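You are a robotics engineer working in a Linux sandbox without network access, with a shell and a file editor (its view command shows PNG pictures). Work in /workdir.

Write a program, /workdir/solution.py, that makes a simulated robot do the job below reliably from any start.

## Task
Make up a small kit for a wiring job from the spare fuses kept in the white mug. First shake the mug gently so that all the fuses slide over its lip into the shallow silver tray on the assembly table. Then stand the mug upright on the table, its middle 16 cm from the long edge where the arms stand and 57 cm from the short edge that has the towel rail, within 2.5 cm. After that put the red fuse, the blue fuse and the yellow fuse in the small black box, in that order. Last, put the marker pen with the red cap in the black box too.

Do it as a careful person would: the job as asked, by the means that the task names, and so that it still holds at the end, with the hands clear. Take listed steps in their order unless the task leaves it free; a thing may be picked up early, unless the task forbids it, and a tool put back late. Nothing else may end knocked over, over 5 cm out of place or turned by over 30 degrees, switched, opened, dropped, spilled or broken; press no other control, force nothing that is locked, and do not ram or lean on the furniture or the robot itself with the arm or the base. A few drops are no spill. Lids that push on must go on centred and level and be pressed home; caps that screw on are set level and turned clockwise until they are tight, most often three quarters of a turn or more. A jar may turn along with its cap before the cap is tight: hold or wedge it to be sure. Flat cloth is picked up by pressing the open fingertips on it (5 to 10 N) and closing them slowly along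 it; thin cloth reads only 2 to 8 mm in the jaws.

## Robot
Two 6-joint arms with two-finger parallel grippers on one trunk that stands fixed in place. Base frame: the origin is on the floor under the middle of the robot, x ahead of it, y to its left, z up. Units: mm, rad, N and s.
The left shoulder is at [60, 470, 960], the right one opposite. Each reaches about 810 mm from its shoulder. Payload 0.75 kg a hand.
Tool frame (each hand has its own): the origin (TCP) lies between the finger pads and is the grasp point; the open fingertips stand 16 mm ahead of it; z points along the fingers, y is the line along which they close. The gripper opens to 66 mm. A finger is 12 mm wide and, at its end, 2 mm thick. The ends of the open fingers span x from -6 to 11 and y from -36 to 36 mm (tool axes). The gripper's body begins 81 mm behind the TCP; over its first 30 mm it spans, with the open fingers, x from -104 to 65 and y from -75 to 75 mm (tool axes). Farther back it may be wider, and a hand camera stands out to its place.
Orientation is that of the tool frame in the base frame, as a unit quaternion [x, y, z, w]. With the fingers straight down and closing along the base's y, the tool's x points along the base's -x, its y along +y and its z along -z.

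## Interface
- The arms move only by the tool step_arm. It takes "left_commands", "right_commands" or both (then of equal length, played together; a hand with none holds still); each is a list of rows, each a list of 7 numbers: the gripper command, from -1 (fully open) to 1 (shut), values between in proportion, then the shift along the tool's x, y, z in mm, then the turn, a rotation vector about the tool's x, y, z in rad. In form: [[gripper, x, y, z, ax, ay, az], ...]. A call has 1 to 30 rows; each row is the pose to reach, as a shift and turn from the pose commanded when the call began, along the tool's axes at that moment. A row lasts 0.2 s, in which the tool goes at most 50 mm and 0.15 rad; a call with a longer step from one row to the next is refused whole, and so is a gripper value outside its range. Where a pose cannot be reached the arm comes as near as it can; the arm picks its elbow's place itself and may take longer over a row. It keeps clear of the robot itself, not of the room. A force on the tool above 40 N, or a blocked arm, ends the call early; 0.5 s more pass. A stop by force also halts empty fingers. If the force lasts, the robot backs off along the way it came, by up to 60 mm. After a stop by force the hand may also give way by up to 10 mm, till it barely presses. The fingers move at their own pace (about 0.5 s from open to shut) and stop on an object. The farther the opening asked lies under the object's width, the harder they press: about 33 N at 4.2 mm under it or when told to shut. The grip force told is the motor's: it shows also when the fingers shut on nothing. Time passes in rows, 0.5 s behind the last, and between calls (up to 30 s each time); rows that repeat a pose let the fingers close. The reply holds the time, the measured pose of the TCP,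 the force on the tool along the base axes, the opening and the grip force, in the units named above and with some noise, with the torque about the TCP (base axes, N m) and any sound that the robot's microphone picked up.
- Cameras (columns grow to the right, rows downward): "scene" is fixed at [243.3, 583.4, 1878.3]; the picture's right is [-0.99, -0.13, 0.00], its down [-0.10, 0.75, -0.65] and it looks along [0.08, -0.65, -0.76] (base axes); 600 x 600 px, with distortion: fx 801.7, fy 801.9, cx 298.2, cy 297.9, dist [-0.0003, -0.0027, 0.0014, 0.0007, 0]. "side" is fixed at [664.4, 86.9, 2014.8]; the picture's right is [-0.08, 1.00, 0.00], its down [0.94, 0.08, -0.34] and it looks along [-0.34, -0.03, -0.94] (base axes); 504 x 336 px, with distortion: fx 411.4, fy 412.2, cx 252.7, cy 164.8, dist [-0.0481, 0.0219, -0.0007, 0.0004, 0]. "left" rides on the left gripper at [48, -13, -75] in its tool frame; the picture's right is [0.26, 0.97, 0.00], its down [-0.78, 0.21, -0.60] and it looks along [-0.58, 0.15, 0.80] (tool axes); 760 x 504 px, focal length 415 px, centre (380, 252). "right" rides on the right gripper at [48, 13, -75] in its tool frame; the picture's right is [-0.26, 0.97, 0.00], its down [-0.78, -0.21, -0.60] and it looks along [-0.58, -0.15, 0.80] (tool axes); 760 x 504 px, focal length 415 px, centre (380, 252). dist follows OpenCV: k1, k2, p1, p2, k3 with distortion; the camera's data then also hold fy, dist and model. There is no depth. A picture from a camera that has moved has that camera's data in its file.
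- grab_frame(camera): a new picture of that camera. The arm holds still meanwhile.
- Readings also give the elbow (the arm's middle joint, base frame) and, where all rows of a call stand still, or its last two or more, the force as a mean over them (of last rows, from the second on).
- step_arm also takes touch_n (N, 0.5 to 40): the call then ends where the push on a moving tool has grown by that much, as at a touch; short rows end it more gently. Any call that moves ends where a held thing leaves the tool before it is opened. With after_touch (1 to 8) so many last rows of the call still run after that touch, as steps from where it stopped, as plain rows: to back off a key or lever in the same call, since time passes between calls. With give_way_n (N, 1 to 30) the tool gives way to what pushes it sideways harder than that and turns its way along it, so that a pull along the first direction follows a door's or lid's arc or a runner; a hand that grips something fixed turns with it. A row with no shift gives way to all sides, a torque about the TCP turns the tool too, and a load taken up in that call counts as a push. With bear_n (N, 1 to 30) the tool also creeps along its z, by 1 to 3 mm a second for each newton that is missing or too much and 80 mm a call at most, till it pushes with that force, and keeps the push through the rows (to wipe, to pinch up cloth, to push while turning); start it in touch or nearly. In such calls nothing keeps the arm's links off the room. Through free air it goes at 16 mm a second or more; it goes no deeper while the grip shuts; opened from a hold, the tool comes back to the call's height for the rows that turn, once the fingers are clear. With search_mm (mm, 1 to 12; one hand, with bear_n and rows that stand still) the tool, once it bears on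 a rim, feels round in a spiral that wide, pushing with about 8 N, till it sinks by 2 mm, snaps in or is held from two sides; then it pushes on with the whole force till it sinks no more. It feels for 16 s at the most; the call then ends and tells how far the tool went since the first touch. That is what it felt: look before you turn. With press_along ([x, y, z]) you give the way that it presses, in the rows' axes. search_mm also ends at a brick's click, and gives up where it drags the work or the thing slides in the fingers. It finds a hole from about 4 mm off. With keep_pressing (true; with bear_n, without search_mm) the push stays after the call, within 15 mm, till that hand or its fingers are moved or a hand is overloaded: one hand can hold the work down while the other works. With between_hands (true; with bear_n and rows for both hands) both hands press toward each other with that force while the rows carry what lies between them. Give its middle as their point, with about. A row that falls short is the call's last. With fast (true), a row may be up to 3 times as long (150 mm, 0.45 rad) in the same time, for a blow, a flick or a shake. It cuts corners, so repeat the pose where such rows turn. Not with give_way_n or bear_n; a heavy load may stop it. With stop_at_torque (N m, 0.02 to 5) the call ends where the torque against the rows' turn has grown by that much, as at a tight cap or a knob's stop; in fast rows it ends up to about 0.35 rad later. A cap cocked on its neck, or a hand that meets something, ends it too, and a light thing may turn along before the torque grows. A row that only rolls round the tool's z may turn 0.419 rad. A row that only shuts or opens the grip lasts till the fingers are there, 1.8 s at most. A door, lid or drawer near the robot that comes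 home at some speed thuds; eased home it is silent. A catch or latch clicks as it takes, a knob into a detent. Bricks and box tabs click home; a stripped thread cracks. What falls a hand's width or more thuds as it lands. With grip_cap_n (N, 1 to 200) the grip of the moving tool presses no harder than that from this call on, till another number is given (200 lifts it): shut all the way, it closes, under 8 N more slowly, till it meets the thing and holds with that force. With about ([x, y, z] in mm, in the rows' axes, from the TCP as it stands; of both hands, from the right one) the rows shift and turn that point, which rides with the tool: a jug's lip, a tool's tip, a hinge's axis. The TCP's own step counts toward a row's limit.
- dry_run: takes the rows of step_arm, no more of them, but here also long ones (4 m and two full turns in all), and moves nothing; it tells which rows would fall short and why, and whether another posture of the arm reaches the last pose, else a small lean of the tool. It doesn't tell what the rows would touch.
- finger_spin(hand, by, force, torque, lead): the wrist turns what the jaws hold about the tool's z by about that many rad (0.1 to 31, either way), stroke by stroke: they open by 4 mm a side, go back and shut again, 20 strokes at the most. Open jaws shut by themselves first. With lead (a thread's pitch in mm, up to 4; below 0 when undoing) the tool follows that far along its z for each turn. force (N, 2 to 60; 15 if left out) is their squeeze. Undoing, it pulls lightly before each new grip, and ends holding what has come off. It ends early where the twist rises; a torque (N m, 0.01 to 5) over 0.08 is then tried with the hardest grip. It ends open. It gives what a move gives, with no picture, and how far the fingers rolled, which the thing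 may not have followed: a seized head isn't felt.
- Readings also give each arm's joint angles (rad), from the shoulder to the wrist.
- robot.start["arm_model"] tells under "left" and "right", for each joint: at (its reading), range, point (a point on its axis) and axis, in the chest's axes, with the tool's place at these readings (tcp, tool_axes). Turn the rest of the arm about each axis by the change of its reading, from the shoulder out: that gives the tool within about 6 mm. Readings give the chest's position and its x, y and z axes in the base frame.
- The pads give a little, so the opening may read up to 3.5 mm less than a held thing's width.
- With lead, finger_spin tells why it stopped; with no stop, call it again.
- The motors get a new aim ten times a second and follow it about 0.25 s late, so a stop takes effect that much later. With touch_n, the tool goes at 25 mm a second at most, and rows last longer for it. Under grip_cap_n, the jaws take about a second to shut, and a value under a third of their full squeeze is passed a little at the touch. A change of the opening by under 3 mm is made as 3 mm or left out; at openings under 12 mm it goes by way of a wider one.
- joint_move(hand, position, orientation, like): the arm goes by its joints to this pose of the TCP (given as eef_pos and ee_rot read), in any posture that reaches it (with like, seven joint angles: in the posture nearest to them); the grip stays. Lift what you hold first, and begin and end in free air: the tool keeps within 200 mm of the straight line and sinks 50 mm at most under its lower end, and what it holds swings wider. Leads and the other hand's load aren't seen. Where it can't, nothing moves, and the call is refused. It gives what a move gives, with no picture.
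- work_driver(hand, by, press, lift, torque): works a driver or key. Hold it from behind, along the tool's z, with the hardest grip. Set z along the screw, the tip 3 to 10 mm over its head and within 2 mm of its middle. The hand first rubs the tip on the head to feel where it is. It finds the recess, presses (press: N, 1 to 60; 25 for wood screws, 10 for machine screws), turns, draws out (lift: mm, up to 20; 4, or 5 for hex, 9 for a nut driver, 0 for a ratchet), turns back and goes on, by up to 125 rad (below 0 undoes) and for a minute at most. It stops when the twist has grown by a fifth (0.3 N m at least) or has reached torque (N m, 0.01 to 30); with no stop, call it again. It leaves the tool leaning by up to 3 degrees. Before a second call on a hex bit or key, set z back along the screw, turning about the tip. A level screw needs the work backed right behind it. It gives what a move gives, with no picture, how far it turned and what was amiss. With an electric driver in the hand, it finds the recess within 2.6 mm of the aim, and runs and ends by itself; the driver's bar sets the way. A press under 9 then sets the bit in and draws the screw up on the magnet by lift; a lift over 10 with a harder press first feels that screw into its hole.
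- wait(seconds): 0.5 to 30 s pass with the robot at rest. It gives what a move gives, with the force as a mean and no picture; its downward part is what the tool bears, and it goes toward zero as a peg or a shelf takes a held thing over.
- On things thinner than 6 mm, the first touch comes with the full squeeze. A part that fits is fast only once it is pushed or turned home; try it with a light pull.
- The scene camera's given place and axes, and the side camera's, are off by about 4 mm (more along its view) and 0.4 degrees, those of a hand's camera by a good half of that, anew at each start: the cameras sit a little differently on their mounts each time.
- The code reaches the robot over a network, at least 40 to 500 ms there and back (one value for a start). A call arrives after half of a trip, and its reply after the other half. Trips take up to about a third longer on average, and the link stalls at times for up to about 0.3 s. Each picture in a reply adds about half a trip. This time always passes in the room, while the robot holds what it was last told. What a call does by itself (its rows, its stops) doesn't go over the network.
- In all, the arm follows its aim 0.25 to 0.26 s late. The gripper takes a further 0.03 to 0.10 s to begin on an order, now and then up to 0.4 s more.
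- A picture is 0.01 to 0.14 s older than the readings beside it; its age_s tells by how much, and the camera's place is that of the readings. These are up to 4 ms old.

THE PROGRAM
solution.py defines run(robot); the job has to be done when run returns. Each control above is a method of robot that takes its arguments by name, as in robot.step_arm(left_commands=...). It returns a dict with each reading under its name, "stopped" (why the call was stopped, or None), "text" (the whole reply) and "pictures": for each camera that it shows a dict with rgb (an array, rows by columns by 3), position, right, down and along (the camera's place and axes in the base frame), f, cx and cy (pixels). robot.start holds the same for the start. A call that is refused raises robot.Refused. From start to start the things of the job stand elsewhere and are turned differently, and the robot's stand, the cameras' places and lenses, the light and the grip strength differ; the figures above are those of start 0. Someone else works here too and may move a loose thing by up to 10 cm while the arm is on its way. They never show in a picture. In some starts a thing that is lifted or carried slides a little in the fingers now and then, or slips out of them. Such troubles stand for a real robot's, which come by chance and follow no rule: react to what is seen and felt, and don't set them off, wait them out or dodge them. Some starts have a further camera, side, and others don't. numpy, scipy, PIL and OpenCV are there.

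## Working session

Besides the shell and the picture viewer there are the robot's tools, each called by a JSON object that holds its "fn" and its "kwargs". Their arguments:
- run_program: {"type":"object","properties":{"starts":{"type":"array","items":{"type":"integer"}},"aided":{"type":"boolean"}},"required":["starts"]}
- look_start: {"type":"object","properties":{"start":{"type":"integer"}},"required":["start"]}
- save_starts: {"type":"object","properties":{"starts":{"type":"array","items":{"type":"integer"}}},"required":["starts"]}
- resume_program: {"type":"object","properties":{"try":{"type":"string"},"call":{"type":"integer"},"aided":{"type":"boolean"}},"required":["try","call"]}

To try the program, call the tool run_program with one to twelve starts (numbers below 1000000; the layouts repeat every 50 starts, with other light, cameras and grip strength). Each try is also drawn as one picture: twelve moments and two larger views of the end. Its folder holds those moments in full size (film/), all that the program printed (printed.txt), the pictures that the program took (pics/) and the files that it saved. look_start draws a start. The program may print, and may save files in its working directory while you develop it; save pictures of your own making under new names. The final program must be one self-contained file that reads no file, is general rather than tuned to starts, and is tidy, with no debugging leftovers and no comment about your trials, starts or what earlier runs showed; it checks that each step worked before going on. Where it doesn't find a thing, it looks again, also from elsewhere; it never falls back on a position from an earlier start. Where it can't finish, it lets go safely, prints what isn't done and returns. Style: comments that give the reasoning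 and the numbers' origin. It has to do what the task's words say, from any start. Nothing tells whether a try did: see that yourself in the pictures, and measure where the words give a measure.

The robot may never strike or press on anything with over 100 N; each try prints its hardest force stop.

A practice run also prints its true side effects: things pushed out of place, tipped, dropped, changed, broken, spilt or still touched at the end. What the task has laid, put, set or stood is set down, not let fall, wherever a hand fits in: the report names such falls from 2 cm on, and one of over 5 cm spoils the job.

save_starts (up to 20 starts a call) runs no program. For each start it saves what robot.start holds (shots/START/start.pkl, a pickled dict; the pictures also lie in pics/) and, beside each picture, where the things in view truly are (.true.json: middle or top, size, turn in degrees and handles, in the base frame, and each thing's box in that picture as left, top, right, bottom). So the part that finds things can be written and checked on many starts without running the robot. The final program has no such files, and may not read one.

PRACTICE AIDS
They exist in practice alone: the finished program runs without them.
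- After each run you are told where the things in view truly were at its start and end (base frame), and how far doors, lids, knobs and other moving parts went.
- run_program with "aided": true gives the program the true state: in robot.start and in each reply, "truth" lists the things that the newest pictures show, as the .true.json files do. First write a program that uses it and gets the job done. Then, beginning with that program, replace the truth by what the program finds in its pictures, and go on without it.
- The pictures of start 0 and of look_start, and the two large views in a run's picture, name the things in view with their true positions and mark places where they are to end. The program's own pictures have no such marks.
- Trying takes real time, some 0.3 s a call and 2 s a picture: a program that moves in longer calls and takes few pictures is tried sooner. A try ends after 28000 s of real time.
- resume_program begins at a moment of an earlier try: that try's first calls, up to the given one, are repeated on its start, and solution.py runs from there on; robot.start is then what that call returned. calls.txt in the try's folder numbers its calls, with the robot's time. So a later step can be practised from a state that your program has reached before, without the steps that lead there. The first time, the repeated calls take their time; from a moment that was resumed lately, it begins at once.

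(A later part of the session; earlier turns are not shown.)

```bash
cd /workdir && ls && wc -l src/*.py && cat src/00_head.py src/10_geometry.py
```

```text
dev
pics
runs
shots
solution.py
src
src_bak1
start0
v
   18 src/00_head.py
   98 src/10_geometry.py
  316 src/20_vision.py
   85 src/30_model.py
  169 src/40_arm.py
  153 src/50_plans.py
  458 src/60_job.py
 1297 total
"""Makes up a fuse kit: pours the fuses from the mug into the tray, stands the mug at its place,
and puts the red, the blue and the yellow fuse and then the marker pen into the black box.

Things are found by matching their outlines in the pictures: roughly with the fixed cameras, and
exactly with the camera of the hand that is about to touch them. A hand's readings are some
millimetres and degrees off, but its camera is off with it, so every last approach is steered by
that camera. Poses and paths are chosen against a simple model of the hand and of the things.

Units are mm, rad and N, in the base frame. A pose is a pair of a place and a matrix whose columns
are the axes. The sizes of the things and of the fingers were measured in calibrated pictures.
"""
from collections import namedtuple
from functools import partial
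from itertools import chain

import cv2
import numpy as np
from scipy.spatial.transform import Rotation

# ---------------------------------------------------------------------------------- geometry

UP = np.array([0.0, 0.0, 1.0])
DEGREE = np.pi / 180
RANDOM = np.random.default_rng(0)

TABLE = 920.0                                 # height of the table's top
TRAY_SIZE = np.array([160.0, 110.0, 30.0])
BOX_SIZE = np.array([130.0, 120.0, 55.0])
WALL, FLOOR = 3.5, 4.0                        # thickness, in both the tray and the box
MUG_RADIUS, MUG_HEIGHT = 39.0, 95.0
PEN_SIZE = np.array([135.0, 18.0, 18.0])
FUSE_BODY = np.array([29.0, 20.0, 8.0])       # the two blades stand out along its +y
BLADE = 12.0
# Centre line of the mug's handle, which defines the mug's +x.
HANDLE = np.array([(r, 0, z) for r, z in (
    (40, 79.5), (48, 80.3), (56, 78), (63.3, 73.3), (68.7, 66.6), (71.7, 58.5), (72, 50),
    (69.6, 42), (65.6, 35.2), (61, 29), (55.5, 23.2), (48.6, 18), (40, 14.5))])

# A box with its upright edges rounded by `radius`. Coming nearer than `margin` costs, and a touch
# costs `weight`. Throughout the planning, a cost of 1 is a blemish and one of 10 is a real risk.
Solid = namedtuple("Solid", "middle half margin weight radius axes", defaults=(0, 0, 0, np.eye(3)))


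def rot(vector):
    """Rotation matrices of rotation vectors."""
    return Rotation.from_rotvec(vector).as_matrix()


def rotvec(matrix):
    return Rotation.from_matrix(matrix).as_rotvec()


def flat(angle):
    """Level unit vectors with these headings."""
    return np.stack([np.cos(angle), np.sin(angle), 0.0 * angle], axis=-1)


def heading_of(vector):
    return np.arctan2(vector[..., 1], vector[..., 0])


def length(vector):
    return np.linalg.norm(vector, axis=-1)


def ramp(value, low, high):
    """0 at `low`, 1 at `high`, and constant beyond."""
    return np.clip((value - low) / (high - low), 0, 1)


def wrap(angle, period=2 * np.pi):
    return (angle + period / 2) % period - period / 2


def grid(*axes):
    """All combinations of the values, one to a row."""
    return np.stack(np.meshgrid(*axes, indexing="ij"), -1).reshape(-1, len(axes)).astype(float)


def turned(axes, vectors):
    """Each vector turned by its own matrix."""
    return (axes @ np.asarray(vectors, float)[..., None])[..., 0]


def tool_axes(heading, pitch):
    """A tool that points along `heading`, `pitch` under the horizon, and closes level."""
    return rot(np.multiply.outer(heading, UP)) @ rot(np.multiply.outer(np.pi / 2 + pitch, [0, 1, 0]))


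def gap(solid, points):
    """Distance of points from a solid, negative inside."""
    x, y, z = np.moveaxis(abs((points - np.float32(solid.middle)) @ np.float32(solid.axes)) - np.float32(solid.half), -1, 0)
    across = np.hypot(np.maximum(x, 0), np.maximum(y, 0)) + np.minimum(np.maximum(x, y), 0) - solid.radius
    return np.hypot(np.maximum(across, 0), np.maximum(z, 0)) + np.minimum(np.maximum(across, z), 0)


def outline(name):
    """Points on the surface of a thing, in its own frame."""
    if name == "mug":
        return np.array([MUG_RADIUS * flat(a) + z * UP for a in np.arange(12) * np.pi / 6 for z in (0, 48, 95)])
    if name == "pen":
        return np.array([(x, 8.5 * np.sin(a), 8.5 * np.cos(a)) for x in (-67, -25, 25, 67) for a in np.arange(6) * np.pi / 3])
    if name == "box":
        return grid((-0.5, 0.5), (-0.5, 0.5), (0, 1)) * BOX_SIZE
    return np.vstack([grid((-1, 1), (-1, 1), (-1, 1)) * FUSE_BODY / 2, grid((-11.5, 11.5), [10 + BLADE], [0])])


def finger_corners(opening, depths=(0, 42, 58, 72)):
    """Corners of the wedge-shaped fingers at these depths from the tip: [finger, depth, corner, xyz]."""
    sections = []
    for depth in depths:
        back, front = -2.5 - 0.19 * depth, np.interp(depth, (0, 42, 58, 72), (8.9, 17.7, 31, 33))
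        inner, outer = 0.04 * depth, 1.2 + 0.37 * min(depth, 64)
        sections.append([[x, opening / 2 + y, 16 - depth]
                         for x, y in ((back, inner), (front, inner), (front, outer), (back, outer))])
    return np.array([sections, sections]) * [[[[1, -1, 1]]], [[[1, 1, 1]]]]
```

```bash
cd /workdir && cat src/30_model.py src/40_arm.py
```

```text
# ------------------------------------------------------------- what the hand must keep clear of


def walls(size):
    """The four walls of a tray, thickened outward so that no finger slips through unnoticed."""
    outs = [flat(quarter * np.pi / 2) for quarter in range(4)]
    return [Solid(out * (size / 2 - WALL + 4) + size / 2 * UP, np.where(abs(out) > 0.5, 4, size / 2), 5, 10)
            for out in outs]


SIZES = {"tray": TRAY_SIZE, "box": BOX_SIZE}
PARTS = {
    **{name: [Solid(0 * UP, FUSE_BODY / 2 - 0.5, 3, 5), Solid((0, 16, 0), (11.5, BLADE / 2, 3.5), 3, 5)]
       for name in FUSES},
    "tray": walls(TRAY_SIZE),
    "box": walls(BOX_SIZE),
    "mug": [Solid(UP * MUG_HEIGHT / 2, UP * MUG_HEIGHT / 2, 18, 30, MUG_RADIUS), Solid((58, 0, 48), (19, 7, 37), 18, 30)],
    "pen": [Solid(0 * UP, PEN_SIZE / 2, 8, 8)],
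    # The table, a little sunk since fingertips may touch it, and the other tools and parts, which
    # stand from 290 mm behind its edge on and are up to 150 mm tall.
    "edge": [Solid((0, 0, -110), (2000, 2000, 100), 5, 20), Solid((590, 0, 50), (300, 2000, 100), 10, 4)],
}


def pose_of(name, fit):
    """The pose that a fit stands for. The round pen's roll about its own axis means nothing."""
    if name == "pen":
        along = fit.axes[:, 0]
        return fit.place, rot(heading_of(along) * UP) @ rot([0, -np.arcsin(along[2]), 0])
    return fit.place, fit.axes if name in FUSES else rot(fit.heading * UP)


def apparent_pose(tcp, fit):
    """A standing thing's pose with the lean that the hand's tilt error lends it."""
    return tcp + rot(fit.tilt) @ (fit.place - tcp), fit.axes


def fit_of(place, axes):
    tilt = np.cross(UP, axes[:, 2])
    tilt *= np.arctan2(length(tilt), axes[2, 2]) / (length(tilt) + 1e-9)
    return Fit(place, heading_of(rot(-tilt) @ axes[:, 0]), tilt)


def room_in(name, fit):
    """The space over the floor of the tray or the box, 100 mm high."""
    return Solid(fit.place + (FLOOR + 50) * UP, np.r_[SIZES[name][:2] / 2 - WALL, 50], axes=rot(fit.heading * UP))


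def hide_walls(view, name, fit):
    """Covers those walls of the tray or the box that stand between the camera and its floor."""
    size = SIZES[name]
    for quarter in range(4):
        out, along = flat(quarter * np.pi / 2), flat((quarter + 1) * np.pi / 2)
        corners = grid(abs(out) @ size / 2 - [0, WALL], np.array([-1, 1]) * (abs(along) @ size / 2), (0, size[2]))
        frame = rot(fit.heading * UP) @ np.c_[out, along, UP]
        if (view.eye - fit.place) @ frame[:, 0] > corners[:, 0].min():
            view.cover(fit.place + corners @ frame.T, 3)


def hand_points(opening):
    """Points on the fingers, their rail, the two camera housings and the wrist (tool frame)."""
    return np.vstack([finger_corners(opening, (0, 5, 10, 16, 23, 31, 42, 58, 72)).reshape(-1, 3),
                      grid((-30, 33), (-75, -38, 0, 38, 75), (-72, -105)), grid((-104, -70), (-25, 25), (-88, -130)),
                      grid([65], (-25, 0, 25), (-75, -100)), grid((-35, 35), (-35, 35), (-150, -200))])


def hand_solids(place, axes):
    """A hand as something for the other one to keep well away from."""
    return [Solid(place + axes @ middle, half, 45, 30, 0, axes)
            for middle, half in (((0, 0, -28), (25, 50, 44)), ((-20, 0, -140), (85, 75, 68)))]


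def solids_of(name, place, axes):
    return [part._replace(middle=place + axes @ part.middle, axes=axes) for part in PARTS[name]]


def crowding(solids, points, places, axes, room=0.0):
    """Cost of having these points at each pose; `room` widens all margins."""
    points = np.float32(places[:, None] + points @ np.swapaxes(axes, -1, -2))
    cost = np.zeros(len(places))
    for solid in solids:
        cost += solid.weight * np.maximum(1 - gap(solid, points).min(axis=1) / (solid.margin + room), 0) ** 2
    return cost


# ---------------------------------------------------------------------------------- the arms

UPPER_ARM, FOREARM, HAND = 305.9, 300.0, 200.0    # shoulder to elbow to wrist to TCP, from arm_model
OPEN = 66.0


class Setback(Exception):
    """A step went wrong in a way that another go may mend."""


def strain(joints):
    """Cost of postures. The hard limits lie a little inside the joints' ranges, clear of the straight
    wrist, and clear of the straight elbow, where friction reads as a large force."""
    _, shoulder, elbow, roll, wrist, spin = np.moveaxis(joints, -1, 0)
    cost = 0
    for angle, easy, hard in ((elbow, 0.9, 0.5), (elbow, 2.2, 2.6), (shoulder, -0.4, -0.8), (shoulder, 1.15, 1.3),
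                              (abs(roll), 1.6, 2.7), (wrist, 0.6, 0.3), (wrist, 2.0, 2.16), (abs(spin), 2.2, 2.95)):
        share = np.maximum((angle - easy) / (hard - easy), 0)
        cost = cost + 3 * np.minimum(share, 1) ** 2 + 100 * (share > 1) * share
    return cost


def lead(joints, sense):
    """How far each joint's aim has to be ahead of it to drive it in this sense, as measured by moving
    the joints to and fro. The shoulder's friction and its sag both grow with the wrist's reach."""
    reach = UPPER_ARM * np.sin(joints[1]) + FOREARM * np.sin(joints[1] + joints[2])
    return (sense * [2, 0.038 * reach, 7, 3, 3, 2] - [0, 0.08 * reach, 0, 0, 0, 0]) / 1000


class Arm:
    """One arm with its gripper and camera."""

    def __init__(self, robot, side):
        self.robot, self.side = robot, side
        self.shoulder = np.add(robot.start["chest position"], [60, 470 if side == "left" else -470, 0])
        self.read(robot.start)
        self.aim, self.opening, self.force = self.at, OPEN, 200
        self.way_out = None                  # where to withdraw to while the fingers are among things
        self.sense = np.zeros(6)             # in which each joint was last driven
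        self.held, self.grip = None, None    # the name of what is held and its pose in the tool frame
        picture = robot.start["pictures"][side]
        self.eye = self.axes.T @ (picture["position"] - self.place)
        self.eye_axes = np.array([picture["right"], picture["down"], picture["along"]]) @ self.axes
        self.mount_errors = []
        self.tilt = 0 * UP                   # by which the hand's readings last made standing things lean

    def read(self, reply):
        self.place = np.array(reply[self.side + "_eef_pos"], float)
        self.axes = Rotation.from_quat(reply[self.side + "_ee_rot"]).as_matrix()
        self.width = reply[self.side + "_width"]
        self.at = self.joints(self.place, self.axes)

    def joints(self, places, axes):
        """Waist, shoulder, elbow, forearm roll, wrist pitch and tool roll for poses, elbow up."""
        wrist = places - HAND * axes[..., 2] - self.shoulder
        cosine = (length(wrist) ** 2 - UPPER_ARM ** 2 - FOREARM ** 2) / (2 * UPPER_ARM * FOREARM)
        waist, elbow = heading_of(wrist), np.arccos(np.clip(cosine, -1, 1))
        shoulder = (np.arctan2(length(wrist[..., :2]), wrist[..., 2])
                    - np.arctan2(FOREARM * np.sin(elbow), UPPER_ARM + FOREARM * np.cos(elbow)))
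        rest = np.swapaxes(tool_axes(waist, shoulder + elbow - np.pi / 2), -1, -2) @ axes
        return np.stack([waist, shoulder, elbow, heading_of(rest[..., 2]), np.arccos(np.clip(rest[..., 2, 2], -1, 1)),
                         np.arctan2(rest[..., 2, 1], -rest[..., 2, 0])], axis=-1)

    def poses(self, joints):
        waist, shoulder, elbow, roll, wrist, spin = np.moveaxis(joints, -1, 0)
        upper, fore = (tool_axes(waist, angle - np.pi / 2) for angle in (shoulder, shoulder + elbow))
        axes = fore @ tool_axes(roll, wrist - np.pi / 2) @ rot(np.multiply.outer(spin, UP))
        return self.shoulder + UPPER_ARM * upper[..., 2] + FOREARM * fore[..., 2] + HAND * axes[..., 2], axes

    def load_points(self):
        return self.grip[0] + outline(self.held) @ self.grip[1].T if self.held else np.zeros((0, 3))

    def points(self):
        """The hand as it is now, with what it holds (tool frame)."""
        return np.vstack([hand_points(self.width), self.load_points()])

    def load_pose(self):
        return self.place + self.axes @ self.grip[0], self.axes @ self.grip[1]

    def take_on(self, name, place, axes):
        """Notes that the thing at this pose now moves with the hand."""
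        self.held, self.grip = name, ((place - self.place) @ self.axes, self.axes.T @ axes)

    def holding_at(self, places, axes):
        """Tool poses that bring the held thing to these poses."""
        axes = axes @ self.grip[1].T
        return places - turned(axes, self.grip[0]), axes

    def send(self, aims, wobble=0 * UP, **options):
        """Plays these joint aims as rows, every other one shifted by `wobble` either way."""
        for first in range(0, len(aims), 30):
            part = aims[first:first + 30]
            (origin, frame), (places, axes) = self.poses(self.aim), self.poses(part)
            places[:-1] += np.outer((-1) ** np.arange(len(part) - 1), wobble)
            rows = np.c_[np.full(len(part), 1 - 2 * self.opening / OPEN), (places - origin) @ frame, rotvec(frame.T @ axes)]
            reply = self.robot.step_arm(**{self.side + "_commands": rows.tolist()}, **options)
            self.read(reply)
            self.aim = part[-1]
            # A stop leaves the aim where the arm is; so does a row that falls short, without a word.
            if reply["stopped"] or length(self.place - places[-1]) > 55:
                self.aim, self.sense = self.at, np.zeros(6)
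                raise Setback(f"the {self.side} arm was stopped: {reply['stopped'] or 'out of reach'}")

    def follow(self, path, pace, **options):
        """Runs through joint angles at `pace` mm a row; slower where the elbow is nearly straight. The
        soft joints trail their aims, and what `lead` doesn't explain of that now is carried along."""
        aims, wanted, rest = [self.aim], self.at, self.aim - self.at - lead(self.at, self.sense)
        for joints in path:
            moves = abs(joints - wanted) > 0.002    # about 1 mm at the tool
            wanted, self.sense = np.where(moves, joints, wanted), np.where(moves, np.sign(joints - wanted), self.sense)
            aims.append(wanted + lead(wanted, self.sense) + rest)
        places, axes = self.poses(np.array(aims))
        shifts, turns = length(np.diff(places, axis=0)), length(rotvec(np.swapaxes(axes[:-1], 1, 2) @ axes[1:]))
        stretches = abs(np.diff(1 / np.maximum(np.array(aims)[:, 2], 0.2)))
        rows = np.r_[0, np.cumsum(np.max([shifts / pace, turns / min(pace / 120, 0.13), stretches / 0.09], axis=0) + 1e-6)]
        steps = np.linspace(0, rows[-1], int(rows[-1]) + 2)[1:]
        self.send(np.array([[np.interp(step, rows, column) for column in np.transpose(aims)]
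                            for step in [*steps, steps[-1]]]), **options)

    def line(self, place, axes, pace=12.0, **options):
        """Goes straight to a pose, as far as that can be reached."""
        turn = rotvec(self.axes.T @ axes)
        shares = np.linspace(0, 1, int(max(length(place - self.place) / 3, length(turn) / 0.03)) + 2)[1:, None]
        path = self.joints(self.place + shares * (place - self.place), self.axes @ rot(shares * turn))
        if path[:, 2].min() < min(0.3, self.at[2] - 0.05):
            raise Setback(f"the {self.side} arm can't reach that far")
        self.follow(path, pace, **options)

    def press(self, place, axes, back=UP):
        """Advances to a pose from the direction `back` until something is in the way, and returns how
        far short it stayed.

        The force reading is mostly friction, so a touch is told by the tool staying behind. The arm
        gives by 1 to 2 N a mm, and stages of 7 mm keep a touch light.
        """
        distance = (self.place - place) @ back
        for left in np.linspace(distance, 0, int(abs(distance) / 7) + 2)[1:]:
            self.line(place + left * back, axes, 4)
            if (self.place - place) @ back > left + 3.5 and not self.nudge(-back, 2):
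                break
        return (self.place - place) @ back

    def nudge(self, way, times):
        """Moves the aim on by 2.5 mm at a time until the tool follows, and tells whether it did."""
        start = self.place
        for _ in range(times):
            self.line(self.place + 2.5 * way, self.axes, 4)
            if (self.place - start) @ way > 1.2:
                return True
        return False

    def withdraw(self):
        way_out, self.way_out = self.way_out, None
        if way_out:
            self.line(*way_out, 8)

    def set_opening(self, opening, force=200, rows=4):
        self.opening, self.force = min(opening, OPEN), force
        self.send(np.tile(self.aim, (rows, 1)), grip_cap_n=force)

    def look(self):
        """A new view from the hand's camera. The open fingers in it show how the camera is mounted."""
        picture = self.robot.grab_frame(camera=self.side)["pictures"][self.side]
        if self.width > 40 and not self.held and len(self.mount_errors) < 4:
            self.mount_errors.append(mount_error(picture, self.place, self.axes, self.width))
        error = max(self.mount_errors, key=lambda found: found[1], default=[0 * UP])[0]
        return View({**picture, "position": picture["position"] - self.axes @ error}, (self.place, self.axes, self.width))
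```

```bash
cd /workdir && cat src/50_plans.py
```

```text
# ---------------------------------------------------------------------------------- planning

# A pose of the tool, to be reached along a straight line from the direction `back`.
Plan = namedtuple("Plan", "cost place axes back opening")

# Ways to hold loose things: the line to close along, the middle of the hold, its width and its cost.
HOLDS = {**dict.fromkeys(FUSES, [((1, 0, 0), (0, 0, 0), 29, 0), ((0, 1, 0), (0, BLADE / 2, 0), 32, 0.7),
                                 ((0, 0, 1), (0, 0, 0), 8, 0)]),
         "pen": [((0, 1, 0), (0, 0, 0), 18, 0)]}
PAD = np.array([3.2, 0.0, 12.0])              # the middle of the last 8 mm of the pads (tool frame)


class Planner:
    """Chooses poses and paths for an arm among these solids. After a setback, `variety` adds random
    costs, so that the next go differs from the last."""

    def __init__(self, arm, solids, variety=0.0):
        self.arm, self.solids, self.variety = arm, solids, variety

    def cheapest(self, places, axes, cost, opening, back=UP, stops=(0, 8, 20, 45, 80), room=0.0):
        """The best of these poses, counting the worst that is met at the stops on the way back."""
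        back, points = np.broadcast_to(back, places.shape), np.vstack([hand_points(opening), self.arm.load_points()])
        cost = cost + self.variety * RANDOM.random(len(places))
        cost = cost + np.max([strain(self.arm.joints(places + stop * back, axes)) for stop in stops], axis=0)
        best = Plan(np.inf, *[None] * 4)
        for few in np.array_split(np.argsort(cost), len(cost) // 300 + 1):
            if cost[few[0]] >= best.cost:
                break
            total = cost[few] + np.max([crowding(self.solids, points, places[few] + stop * back[few], axes[few], room)
                                        for stop in stops], axis=0)
            i = few[total.argmin()]
            best = min(best, Plan(total.min(), places[i], axes[i], back[i], opening), key=lambda plan: plan.cost)
        return best

    def path_cost(self, joints, room):
        """The cost of each path in [path, step, joint]."""
        steps = joints.reshape(-1, 6)
        cost = strain(steps) + crowding(self.solids, self.arm.points(), *self.arm.poses(steps), room)
        cost = cost.reshape(joints.shape[:2])
        return cost.max(axis=1) + 3 * cost.mean(axis=1)

    def route(self, place, axes):
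        """A path in joint angles to a pose, lifted from the shoulder as far as things are in the way."""
        share, rises = np.linspace(0, 1, 25)[:, None], np.array([0, 0.07, 0.15, 0.25, 0.4])
        path = self.arm.at + share ** 2 * (3 - 2 * share) * (self.arm.joints(place, axes) - self.arm.at)
        paths = path + np.multiply.outer(rises, np.sin(np.pi * share) * [0, -1, 0, 0, 0, 0])
        return paths[np.argmin(self.path_cost(paths, 15) + 4 * rises), 1:]

    def viewpoint(self, target, distance, slant, sights=(), screens=()):
        """A pose that shows the target over the fingertips, seen at about `slant` from the vertical,
        with as many `sights` (points) as can be had clear of the `screens` (solids)."""
        ray = np.array([0, -0.2, 0.98]) @ self.arm.eye_axes
        turn, pitch, spin = grid(range(-90, 91, 15), range(30, 121, 6), range(-90, 91, 30)).T * DEGREE
        axes = tool_axes(heading_of(target - self.arm.shoulder) + turn, pitch) @ rot(np.outer(spin, UP))
        eyes = target - distance * axes @ ray
        cost = ((np.arccos(-(axes @ ray)[:, 2]) - slant) / 0.25) ** 2 + turn ** 2 + spin ** 2
        for sight in sights:
            cost += np.any([gap(screen, np.linspace(sight, eyes, 15)) < 15 for screen in screens], axis=(0, 1))
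        return self.cheapest(eyes - axes @ self.arm.eye, axes, cost, OPEN, stops=[0], room=25)

    def grasp(self, name, fit):
        """Fingertips astride a fuse or the pen, as deep as its underside. A leaning tool reaches
        farther; tight jaws, a skew or a hold off the middle get past walls and neighbours."""
        (centre, frame), plans = pose_of(name, fit), []
        bottom = (centre + outline(name) @ frame.T)[:, 2].min()
        for line_of_hold, middle, width, price in HOLDS[name]:
            closing, middle = frame @ line_of_hold, centre + frame @ middle
            slope = np.arcsin(closing[2])
            if abs(slope) > 50 * DEGREE:
                continue
            flip, skew, lean, slide, follow = grid((-90, 90), range(-14, 15, 7), range(-60, 61, 10), (-5, 0, 5),
                                                   (0, 1) if abs(slope) > 0.1 else [0]).T
            heading = heading_of(closing) + (flip + skew) * DEGREE
            axes = (rot(np.outer(follow * slope, flat(heading_of(closing) - np.pi / 2)))
                    @ tool_axes(heading, (90 - lean) * DEGREE))
            places = middle + slide[:, None] * flat(heading) - axes @ PAD
            tips = (axes[:, 2] @ finger_corners(width, [0]).reshape(-1, 3).T).min(axis=1)
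            places[:, 2] = max(bottom, middle[2] - abs(closing[2]) * width / 2 - 8) - tips
            cost = price + (skew / 12) ** 2 + (lean / 35) ** 2 + (slide / 7) ** 2 + ((1 - follow) * slope / 0.25) ** 2
            back = (UP - axes[..., 2]) / length(UP - axes[..., 2])[:, None]
            plans += [self.cheapest(places, axes, cost + tight, width + 2 * clearance, back)
                      for clearance, tight in ((8, 0), (4, 1))]
        return min(plans, key=lambda plan: plan.cost)

    def fingertip(self, fit, shift):
        """Shut fingertips on top of a fuse, where they can draw it along by `shift`."""
        turn, lean = grid(range(-90, 91, 15), range(0, 61, 10)).T
        axes = tool_axes(heading_of(fit.place - self.arm.shoulder) + turn * DEGREE, (90 - lean) * DEGREE)
        places = fit.place + UP * FUSE_BODY[2] / 2 - axes @ (7, 0, 16)
        cost = (lean / 35) ** 2 + crowding(self.solids, hand_points(0), places + shift, axes)
        return self.cheapest(places, axes, cost, 0, UP)

    def drop(self, name, fit, toward):
        """A pose that lays what is held on the floor of the tray or the box, rather near `toward`."""
        arm, floor = self.arm, fit.place + FLOOR * UP
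        if arm.held == "pen":    # longer than the box: 42 degrees leave it 5 mm to each wall
            turn, dip = grid((-138, -42, 42, 138), range(-12, 13, 4)).T
            places, axes = arm.holding_at(floor, rot(np.outer(fit.heading + turn * DEGREE, UP)) @ rot(np.outer(dip * DEGREE, [0, 1, 0])))
            cost, floor = (dip / 5) ** 2, floor + FUSE_BODY[2] * UP    # it comes to lie on the fuses
        else:
            x, y, turn, lean = grid(range(-36, 37, 9), range(-36, 37, 9), range(-105, 106, 15), range(0, 61, 15)).T
            axes = tool_axes(heading_of(floor - arm.shoulder) + turn * DEGREE, (90 - lean) * DEGREE)
            spots = floor + np.c_[x, y, 0 * x] @ rot(fit.heading * UP).T
            places = spots - axes @ arm.grip[0]
            cost = 8 * (1 - (axes @ arm.grip[1])[:, 2, 2] ** 2) + length(spots - toward) / 40
            cost += 100 * (gap(room_in(name, fit), spots + 50 * UP) > -20)
        lowest = np.vstack([arm.load_points(), finger_corners(arm.width, [0]).reshape(-1, 3)])
        places[:, 2] = floor[2] - (axes[:, 2] @ lowest.T).min(axis=1)
        cost += 0.2 * length(arm.joints(places, axes) - arm.at)
        return self.cheapest(places, axes, cost, arm.width + 8, room=0 if arm.held == "pen" else 7)

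    def handle(self, mug):
        """One finger through the mug's handle and one outside it, so that the lip stays free and a
        mug that slides still hangs on a finger."""
        side, pitch = grid((-90, 90), (24, 30, 38, 46)).T * DEGREE
        axes = tool_axes(mug.heading + side, pitch)
        places = mug.place + 73 * flat(mug.heading) + 56 * UP - 2 * axes[..., 2]
        return self.cheapest(places, axes, (pitch / DEGREE - 30) ** 2 / 100, 28, -axes[..., 2])

    def pour(self, stance, tray):
        """The stances from which to shake the mug over the tray, coming from `stance`.

        The lip hangs 28 mm short of the tray's middle, since the fuses slide on by about as much,
        and goes to and fro along the tray, so that they don't land in a heap.
        """
        way, spin = grid(stance[2] / DEGREE + np.arange(-120, 121, 10), range(-30, 31, 10)).T * DEGREE
        lips = tray.place - 28 * flat(way)
        stances = np.stack([np.c_[(lips + (-1) ** i * 22 * flat(tray.heading))[:, :2], way, spin, np.full(len(way), tilt)]
                            for i, tilt in enumerate(SHAKE_TILTS)], axis=1)
        path = np.concatenate([np.linspace(stance, stances[:, 0], 10, axis=1), stances[:, 1:]], axis=1)
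        joints = self.arm.joints(*self.arm.holding_at(*mug_poses(path.reshape(-1, 5)))).reshape(len(way), -1, 6)
        cost = (self.path_cost(joints, 0) + 20 * (abs(np.diff(joints, axis=1)).max(axis=(1, 2)) > 0.8)
                + (spin / 0.4) ** 2 + 2 * np.sin(way - tray.heading) ** 2)
        return stances[cost.argmin()], cost.min()


# The mug's wall is level at 90 degrees, and by 130 even a fuse that doesn't hop slides down it.
SHAKE_TILTS = np.array([84, 98, 106, 114, 122, 130]) * DEGREE


def mug_poses(stances):
    """Poses of the mug for stances, which are rows of: x and y of the lip's lowest point, the heading
    to pour along, the handle's turn from the top, and the tilt. The mug stays just over the tray's rim."""
    x, y, way, spin, tilt = np.transpose(stances)
    axes = tool_axes(way, tilt - np.pi / 2)
    height = TABLE + TRAY_SIZE[2] + 15 + MUG_HEIGHT * np.maximum(np.cos(tilt), 0) + 15 * ramp(tilt, 1.6, 1.2)
    return np.c_[x, y, height] - axes @ (MUG_RADIUS, 0, MUG_HEIGHT), axes @ rot(np.outer(np.pi + spin, UP))


def upright_stance(place, heading):
    return np.r_[(place - MUG_RADIUS * flat(heading))[:2], wrap(heading - np.pi), 0, 0]
```

```bash
cd /workdir && cat src/60_job.py
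```

```text
# ----------------------------------------------------------------------------------- the job

FROM_LONG_EDGE, FROM_SHORT_EDGE = 160.0, 570.0
FOUND = 0.64    # true fits have a quality of 0.7 and more, chance ones stay near 0.5
# How far a hand's camera stands from a thing to find it, and how slanted it looks. The mug shows its
# handle best from aside; into the tray and the box one looks as steeply as the arm can.
SIGHTS = {"mug": (260, 43 * DEGREE), "tray": (260, 10 * DEGREE), "box": (260, 0), "pen": (250, 20 * DEGREE)}


class Job:
    """The left hand works the mug, the right hand fills the box.

    Each step is written as one go that starts from whatever state it finds and returns True once it
    has seen its result; `persist` repeats it after a setback.
    """

    def __init__(self, robot):
        self.robot = robot
        self.left, self.right = self.arms = Arm(robot, "left"), Arm(robot, "right")
        self.things = {}           # the latest fit of everything that has been seen
        self.setbacks = 0          # within the present step
        self.tried = []            # the ways in which that step has gone at a fuse
        self.stance = None         # of the mug in the hand
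        self.mug_goal = None       # the pose that it is to be set down in

    def persist(self, step, goes=14):
        self.setbacks, self.tried, troubled = 0, [], False
        for _ in range(goes):
            try:
                if troubled:
                    self.recover()
                troubled = False
                if step():
                    return True
            except (Setback, self.robot.Refused) as trouble:
                print("Setback:", trouble)
                self.setbacks, troubled = self.setbacks + 1, True
        return False

    def recover(self):
        """Takes stock of what each hand still holds, and gets it out from among things."""
        for arm in self.arms:
            arm.set_opening(arm.opening, arm.force)
            if arm.held and arm.width < 3:
                place, axes = arm.load_pose()
                self.things[arm.held] = Fit(np.r_[place[:2], self.things[arm.held].place[2]], heading_of(axes[:, 0]))
                arm.held = None
            if not arm.held and arm.opening == 0 and arm.width >= 3:
                arm.set_opening(arm.width + 10)
            arm.withdraw()

    # Moving about

    def planner(self, arm, without=()):
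        other = self.left if arm is self.right else self.right
        solids = [] if "other hand" in without else hand_solids(other.place, other.axes)
        for name, fit in self.things.items():
            if name in PARTS and name not in (*without, arm.held, other.held):
                solids += solids_of(name, *pose_of(name, fit))
        return Planner(arm, solids, min(self.setbacks, 4))

    def travel(self, arm, place, axes):
        if length(place - arm.place) > 15 or length(rotvec(arm.axes.T @ axes)) > 0.1:
            arm.follow(self.planner(arm).route(place, axes), 20 if arm.held else 35)

    def park(self, *arms):
        """In front of its shoulder and well over the table, a hand hides nothing from the fixed cameras."""
        for arm in arms:
            if arm.held != "mug":
                self.travel(arm, np.r_[300, arm.shoulder[1], TABLE + 240], tool_axes(0, np.pi / 2))

    def steer(self, arm, name, plan, stations):
        """Closes in on a planned pose at a thing, and returns that pose as corrected at each station."""
        place, axes = plan.place, rot(arm.tilt) @ plan.axes if name in LOOSE else plan.axes
        self.travel(arm, place + (stations[0] + 15) * plan.back, axes)
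        if not arm.held:
            arm.set_opening(plan.opening)
        arm.way_out = place + stations[0] * plan.back, axes
        for station, doubt in zip(stations, (1, 0.4)):
            arm.line(place + station * plan.back, axes, 8)
            view, last = arm.look(), self.things[name]
            if arm.held == "pen":
                load = place + axes @ arm.grip[0], axes @ arm.grip[1]
                self.check_grip(arm, view)
                place, axes = arm.holding_at(*load)
            fit = refine(self.masked(view, name, arm.tilt), name, last, 9 * doubt, 6 * DEGREE * doubt,
                         lift=1 + 4 * doubt, tilt=(5 if name in FUSES else 2.5) * DEGREE * doubt)
            if fit.seen < 0.2 and doubt < 1:    # the fingers hide it by now
                break
            if fit.quality < FOUND or fit.seen < 0.2 or length(fit.place - last.place) > 30:
                raise Setback(f"the {name} isn't where it was")
            turn = rot((fit.heading - last.heading) * UP)
            place, axes, self.things[name] = fit.place + turn @ (place - last.place), turn @ axes, fit
        return place, axes

    # Finding things

    def masked(self, view, name, tilt):
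        """The view with all that may hide this thing covered. What is loose doesn't show the camera's
        tilt error, so the known `tilt` is taken out for it."""
        for arm in self.arms:
            if arm.held:
                view.cover(arm.place + arm.load_points() @ arm.axes.T)
        if name in LOOSE:
            view.level(tilt)
            for container in SIZES:
                hide_walls(view, container, self.things[container])
        if name in FUSES:
            view.paint_over(FUSES[name], self.things[name].place)
        return view

    def view_from(self, arm, target, distance, slant):
        plan = self.planner(arm).viewpoint(target, distance, slant)
        self.travel(arm, plan.place, plan.axes)
        if not arm.held and arm.opening < OPEN:
            arm.set_opening(OPEN)
        return arm.look()

    def fixed_views(self):
        self.park(*self.arms)
        for camera in ("scene", "side"):
            if camera in self.robot.start["pictures"]:
                yield View(self.robot.grab_frame(camera=camera)["pictures"][camera])

    def sweep(self):
        """Views of the table's near strip from the hands, one after the other."""
        for arm, y in ((self.right, -350), (self.right, -150), (self.right, 50), (self.left, 250)):
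            if arm.held != "mug":
                self.park(*(other for other in self.arms if other is not arm))
                yield self.view_from(arm, np.array([self.things["edge"].place[0] + 130, y, TABLE]), 380, 25 * DEGREE)

    def pick_out(self, view, name, around, spans, tilt=0 * UP):
        """Notes where a thing is within these spans in x and y, and tells whether it was there at all."""
        headings = np.arange(0, 180 if name in SIZES else 360, 20 if name == "mug" else 10) * DEGREE
        tries = grid(*(np.arange(*span, 8) for span in spans), [TABLE + 9 * (name == "pen")], headings) + [*around[:2], 0, 0]
        pixels = self.masked(view, name, tilt).pixels(tries[:, :3])
        tries = tries[((pixels > 0) & (pixels < view.open.shape[::-1])).all(axis=1)]
        if len(tries):
            fit = search(view, name, tries[:, :3], tries[:, 3])
            if fit.quality > FOUND and fit.seen > 0.3:
                self.things[name] = fit
                return True
        return False

    def survey(self, *names):
        """Finds things anywhere on the near half of the table."""
        for view in chain(self.fixed_views(), self.sweep()):
            names = [name for name in names if not self.pick_out(view, name, self.things["edge"].place, ((0, 400), (-640, 500)))]
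            if not names:
                return
        raise Setback(f"can't find the {names[0]}")

    def locate(self, arm, name):
        """Finds a thing with a hand's camera, and returns a view that has it in the middle. Someone may
        have moved it by 10 cm since it was last seen."""
        for _ in range(3):
            last = self.things[name]
            view = self.view_from(arm, last.place, *SIGHTS[name])
            if not self.pick_out(view, name, last.place, [(-128, 129)] * 2, arm.tilt):
                self.survey(name)
            elif length(self.things[name].place - last.place) < 40:
                arm.tilt = arm.tilt if name in LOOSE else self.things[name].tilt
                return view
        raise Setback(f"can't get a good look at the {name}")

    def fuses_in(self, container):
        """The names of the fuses that show in the tray or the box; their fits are noted."""
        view, names = self.locate(self.right, container), []
        view.level(self.right.tilt)
        hide_walls(view, container, self.things[container])
        for name in FUSES:
            fuse = find_fuse(view, name, room_in(container, self.things[container]))
            if fuse and fuse.quality > FOUND:
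                self.things[name] = fuse
                names.append(name)
        return names

    def check_grip(self, arm, view):
        """Measures how the mug or the pen sits in the fingers: it droops, and it may slide."""
        name, (place, axes) = arm.held, arm.load_pose()
        guess = fit_of(place, axes)
        if name == "mug":
            guess = guess._replace(place=arm.place + rot(-guess.tilt) @ (place - arm.place))
        fit = refine(view, name, guess, 5, 4 * DEGREE, 4, 12 * DEGREE)
        if fit.quality > 0.5:
            arm.take_on(name, *(pose_of(name, fit) if name == "pen" else apparent_pose(arm.place, fit)))

    def get_bearings(self):
        """Finds the table's two edges and the things on it."""
        self.things["edge"] = edge = max(map(find_long_edge, self.fixed_views()), key=lambda fit: fit.quality)
        self.survey("mug", "tray", "box", "pen")
        # No fixed camera shows the corner with the towel rail well; it lies somewhat left of the left
        # shoulder. It is found from above, and measured from so near that the hand's errors hardly count.
        place = edge.place + self.left.shoulder[1] * flat(edge.heading + np.pi / 2)
        self.travel(self.left, place + (10, (90, 190, 10)[self.setbacks % 3], 240), tool_axes(20 * DEGREE, np.pi / 2))
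        tries = grid(range(-40, 41, 5), range(-20, 441, 5), [0], np.arange(-6, 7, 2) * DEGREE) + [*place, edge.heading]
        far = search(self.left.look(), "corner", tries[:, :3], tries[:, 3], tilt=1.5 * DEGREE)
        if far.quality < FOUND:
            raise Setback("can't find the table's corner")
        guess = Fit(np.r_[far.place[:2], TABLE], edge.heading)
        self.travel(self.left, guess.place + (0, -30, 70), tool_axes(45 * DEGREE, np.pi / 2))
        near = refine(self.left.look(), "corner", guess, turn=3 * DEGREE)
        self.things["corner"] = near if near.quality > FOUND and length(near.place - guess.place) < 25 else far
        return True

    # The mug

    def mug_shift(self):
        """How far the mug has to move. Each distance is a difference within one camera, whose errors
        thus drop out: the fixed one shows the long edge, and the left hand's has seen the corner."""
        self.survey("mug", "tray")
        edge, seen = self.things["edge"], self.things["mug"]
        self.locate(self.left, "mug")
        mug, out, along = self.things["mug"], flat(edge.heading), flat(edge.heading + np.pi / 2)
        shift = ((FROM_LONG_EDGE - (seen.place - edge.place) @ out) * out
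                 + ((self.things["corner"].place - mug.place) @ along - FROM_SHORT_EDGE) * along)
        # With its handle, the mug's middle lies 19 mm off its axis; this aim suits both. Part of the
        # 25 mm allowed may be spent on keeping clear of the tray.
        shift -= 7 * flat(mug.heading)
        offsets = grid(range(-12, 13, 3), range(-12, 13, 3), [0])
        cost = crowding(solids_of("tray", *pose_of("tray", self.things["tray"])), outline("mug"),
                        seen.place + shift + offsets, np.eye(3), room=12)
        return shift + offsets[np.argmin(cost + (length(offsets) / 8) ** 2)]

    def take_mug(self, shift):
        """Lifts the mug by its handle, to be set down again `shift` away."""
        arm = self.left
        plan = self.planner(arm, ["mug"]).handle(self.things["mug"])
        place, axes = self.steer(arm, "mug", plan, (80, 40))
        if arm.press(place, axes, plan.back) > 10:
            raise Setback("a finger didn't get through the handle")
        arm.set_opening(0)
        if not 5 < arm.width < 18:    # the handle is 9 to 12 mm thick
            raise Setback("the fingers missed the handle")
        mug = self.things["mug"]
        seen, leaning = apparent_pose(arm.place, mug)
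        arm.take_on("mug", seen, leaning)
        self.mug_goal, self.stance = (seen + shift, leaning), upright_stance(mug.place, mug.heading)
        arm.way_out = None
        arm.line(arm.place + 60 * UP, axes, 6)
        self.check_grip(arm, arm.look())

    def swing_mug(self, stance, pace, **options):
        stances = np.linspace(self.stance, stance, 25)[1:]
        self.left.follow(self.left.joints(*self.left.holding_at(*mug_poses(stances))), pace, **options)
        self.stance = stance

    def bring_mug_back(self):
        """Brings the mug upright over its place."""
        if self.stance[4] > SHAKE_TILTS[0]:
            self.swing_mug(np.r_[self.stance[:4], SHAKE_TILTS[0]], 12)
        self.swing_mug(upright_stance(self.mug_goal[0], heading_of(self.mug_goal[1][:, 0])), 12)

    def post_watch(self, stances):
        """Takes the right hand's camera to where the mug, on its way through these stances, leaves most
        of the tray in sight. Returns a first view from there, and the tray's fit in it."""
        tray, planner, screens = self.things["tray"], self.planner(self.right), []
        for pose in zip(*mug_poses(np.vstack([np.linspace(self.stance, stances[0], 4), stances[-2:]]))):
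            screens += solids_of("mug", *pose) + hand_solids(*self.left.holding_at(*pose))
        planner.solids += screens
        rim = tray.place + grid((-0.5, 0, 0.5), (-0.5, 0, 0.5), [1]) * TRAY_SIZE @ rot(tray.heading * UP).T
        plan = planner.viewpoint(tray.place, 350, 40 * DEGREE, rim, screens)
        self.travel(self.right, plan.place, plan.axes)
        view = self.right.look()
        fit = refine(self.masked(view, "tray", None), "tray", tray)
        if fit.quality < FOUND or length(fit.place - tray.place) > 30:
            raise Setback("the tray isn't where it was")
        return view, fit

    def tray_stays(self, first, fit):
        """Whether the tray's edges still show as in the first view, where mug and hand don't hide them."""
        view, (place, axes) = self.right.look(), apparent_pose(first.pivot, fit)
        for points in (self.left.load_points(), hand_points(self.left.width)):
            view.cover(self.left.place + points @ self.left.axes.T, 15)
        first.open = view.open
        (before, seen), (now, _) = (one.match(SHAPES["tray"], place[None], axes[None], 1.5) for one in (first, view))
        return before[0] - now[0] < 0.22 * max(seen[0], 0.15)

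    def pour(self):
        """Shakes the mug out over the tray, as long as the right hand's camera sees the tray stay put."""
        if not self.left.held:
            self.take_mug(self.mug_shift())
        self.bring_mug_back()
        self.locate(self.right, "tray")
        stances, cost = self.planner(self.left, ["other hand"]).pour(self.stance, self.things["tray"])
        watch = self.post_watch(stances)
        self.swing_mug(stances[0], 12)
        for stance in stances[1:]:
            if self.tried.count("alarm") < 3 and not self.tray_stays(*watch):    # three in a row are false
                self.tried.append("alarm")
                raise Setback("the tray seems to have been moved")
            self.swing_mug(stance, 4, wobble=6 * flat(stance[2]))
        self.bring_mug_back()
        # A fuse that still doesn't show after a second shaking isn't in the mug either.
        self.tried.append("shaken")
        return len(self.fuses_in("tray")) == len(FUSES) or self.tried.count("shaken") > 1

    def stand_mug(self):
        """Sets the mug down at its place, or checks that it stands there."""
        arm = self.left
        if not arm.held:
            shift = self.mug_shift()
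            if length(shift) < 12:
                return True
            self.take_mug(shift)
        self.bring_mug_back()
        self.check_grip(arm, arm.look())
        place, axes = arm.holding_at(*self.mug_goal)
        arm.line(place + 30 * UP, axes, 8)
        arm.way_out = place + 50 * UP, axes
        if arm.press(place - 8 * UP, axes) > 24:
            self.mug_goal = self.mug_goal[0] + 8 * flat(heading_of(place - self.things["tray"].place)), self.mug_goal[1]
            raise Setback("something is in the mug's way")
        arm.set_opening(0, force=4, rows=6)    # a slack grip lets it settle on its foot
        self.things["mug"] = Fit(np.r_[arm.load_pose()[0][:2], TABLE], heading_of(self.mug_goal[1][:, 0]))
        arm.held, arm.way_out = None, (arm.place - 80 * axes[:, 2], axes)
        arm.set_opening(24)
        arm.withdraw()
        return False

    # The box

    def take(self, arm, name, plan):
        """Lifts a fuse or the pen."""
        place, axes = self.steer(arm, name, plan, (70, 30))
        short = arm.press(place - 2 * plan.back, axes, plan.back)
        if short > 8:
            raise Setback(f"a finger landed beside the {name} on something else")
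        if short > 3.5:    # fingers that close while they press on the tray drag it along
            arm.nudge(UP, 4)
        arm.set_opening(0, force=25 if name == "pen" else 15, rows=6)
        if not plan.opening - 24 < arm.width < plan.opening - 3 or arm.width < 3:
            raise Setback(f"the fingers missed the {name}")
        arm.take_on(name, *pose_of(name, self.things[name]))
        arm.withdraw()
        if arm.width < 3:
            raise Setback(f"the {name} slipped out")

    def put(self, arm, container):
        """Lays what the hand holds on the floor of the tray or the box."""
        name = arm.held
        if self.setbacks and self.tried[-1:] == ["put"]:
            self.locate(arm, container)
        self.tried.append("put")
        fit = self.things[container]
        plan = self.planner(arm, FUSES if name == "pen" else ()).drop(container, fit, self.right.shoulder if container == "tray" else fit.place)
        rim = SIZES[container][2] - FLOOR
        place, axes = self.steer(arm, container, plan, (rim + 40, rim + 14))
        if arm.press(place, axes) > 19:    # more than two fuses high
            raise Setback(f"the {name} didn't get down into the {container}")
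        self.things[name], arm.held = fit_of(*arm.load_pose()), None
        self.tried.append("let go")
        arm.set_opening(plan.opening)
        arm.withdraw()

    def draw_out(self, arm, name, plan, shift):
        """Draws a fuse away from the walls under the shut fingertips."""
        place, axes = self.steer(arm, name, plan._replace(opening=44), (70, 35))    # shut, they would hide it
        arm.set_opening(0)
        arm.press(place - 5 * UP, axes)
        arm.line(np.r_[(arm.place + shift)[:2], arm.place[2] - 3], axes, 4)
        arm.withdraw()

    def fetch_fuse(self, name):
        """Takes this fuse; or, if it lies badly, does what makes it easiest to take next time."""
        lying = self.fuses_in("tray")
        if name not in lying:
            top = max(lying, key=lambda other: self.things[other].place[2], default=None)
            if top and self.things[top].place[2] > self.things["tray"].place[2] + FLOOR + FUSE_BODY[2]:
                name = top    # it may lie under that one
            else:
                self.find_lost(name)
        fit, ways = self.things[name], []
        for arm, detour in ((self.right, 0), (self.left, 6)):
            self.park(self.left)
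            planner = self.planner(arm)
            plan = planner.grasp(name, fit)
            covered = [other for other in lying if 3 < (self.things[other].place - fit.place)[2]
                       and length((self.things[other].place - fit.place)[:2]) < 25]
            ways.append((plan.cost + detour + 10 * len(covered), "take", arm, name, plan))
            if name not in lying or (ways[0][0] < 6 and not self.tried):
                continue
            for other in set(lying) - {name}:
                if length(self.things[other].place - fit.place) < 60:
                    plan, after = planner.grasp(other, self.things[other]), self.planner(self.right, [other]).grasp(name, fit)
                    ways.append((plan.cost + after.cost + detour + 4, "take", arm, other, plan))
            shift = 30 * flat(heading_of(self.things["tray"].place - fit.place))
            plan = self.planner(arm, [name]).fingertip(fit, shift)
            ways.append((plan.cost + detour + 9, "draw", arm, name, plan, shift))
        _, action, arm, *details = way = min(ways, key=lambda way: way[0] + 4 * self.tried.count(way[1:4]))
        self.tried.append(way[1:4])
        if arm is self.left:
            self.park(self.right)
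        (self.take if action == "take" else self.draw_out)(arm, *details)

    def find_lost(self, name):
        """Looks for a fuse on the table: first where it was last known, then all along."""
        edge, last = self.things["edge"], self.things.get(name, self.things["tray"])
        strip = Solid(edge.place + 145 * flat(edge.heading) + 50 * UP, (145, 1000, 50), axes=edge.axes)
        for view in chain([self.view_from(self.right, last.place, 300, 20 * DEGREE)], self.sweep()):
            for other in ("pen", "box"):
                place, axes = pose_of(other, self.things[other])
                view.cover(place + outline(other) @ axes.T, 12)
            fit = find_fuse(view, name, strip)
            if fit and fit.quality > FOUND:
                self.things[name] = fit
                return
        raise Setback(f"can't find the {name}")

    def box_up(self, name):
        """Puts a fuse or the pen in the box, or checks that it is there."""
        for arm in self.arms:
            if arm.held:
                self.put(arm, "box" if arm is self.right and arm.held == name else "tray")
                return False
        self.park(self.left)
        boxed = self.fuses_in("box")
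        if name in FUSES:
            if name in boxed and self.tried:
                return True
            self.fetch_fuse(name)
            return False
        self.locate(self.right, name)
        box, (place, axes) = self.things["box"], pose_of(name, self.things[name])
        ends = place + np.outer((-1, 1), axes[:, 0]) * PEN_SIZE[0] / 2
        if gap(room_in("box", box), ends).max() < 6 and ends[:, 2].max() < box.place[2] + BOX_SIZE[2] - 9:
            return True
        self.take(self.right, name, self.planner(self.right).grasp(name, self.things[name]))
        return False

    def clear_away(self):
        """Sets down whatever is still held, and takes both hands back."""
        self.recover()
        for arm in self.arms:
            if arm.held == "mug":
                self.stand_mug()
            elif arm.held:
                arm.press(np.r_[arm.place[:2], TABLE], arm.axes)
                arm.held, arm.way_out = None, (arm.place + 80 * UP, arm.axes)
                arm.set_opening(arm.width + 10)
                arm.withdraw()
        self.park(*self.arms)
        return True


def run(robot):
    job = Job(robot)
    steps = [("find the table's edges and the things", job.get_bearings),
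             ("shake the fuses into the tray", job.pour),
             ("stand the mug at its place", job.stand_mug),
             *[(f"put the {name} in the box", partial(job.box_up, name)) for name in LOOSE],
             ("check that the mug still stands at its place", job.stand_mug)]
    while steps and job.persist(steps[0][1]):
        steps.pop(0)
    job.persist(job.clear_away, goes=3)
    print("Not done: " + "; ".join(what for what, _ in steps) if steps else "All done.")
```

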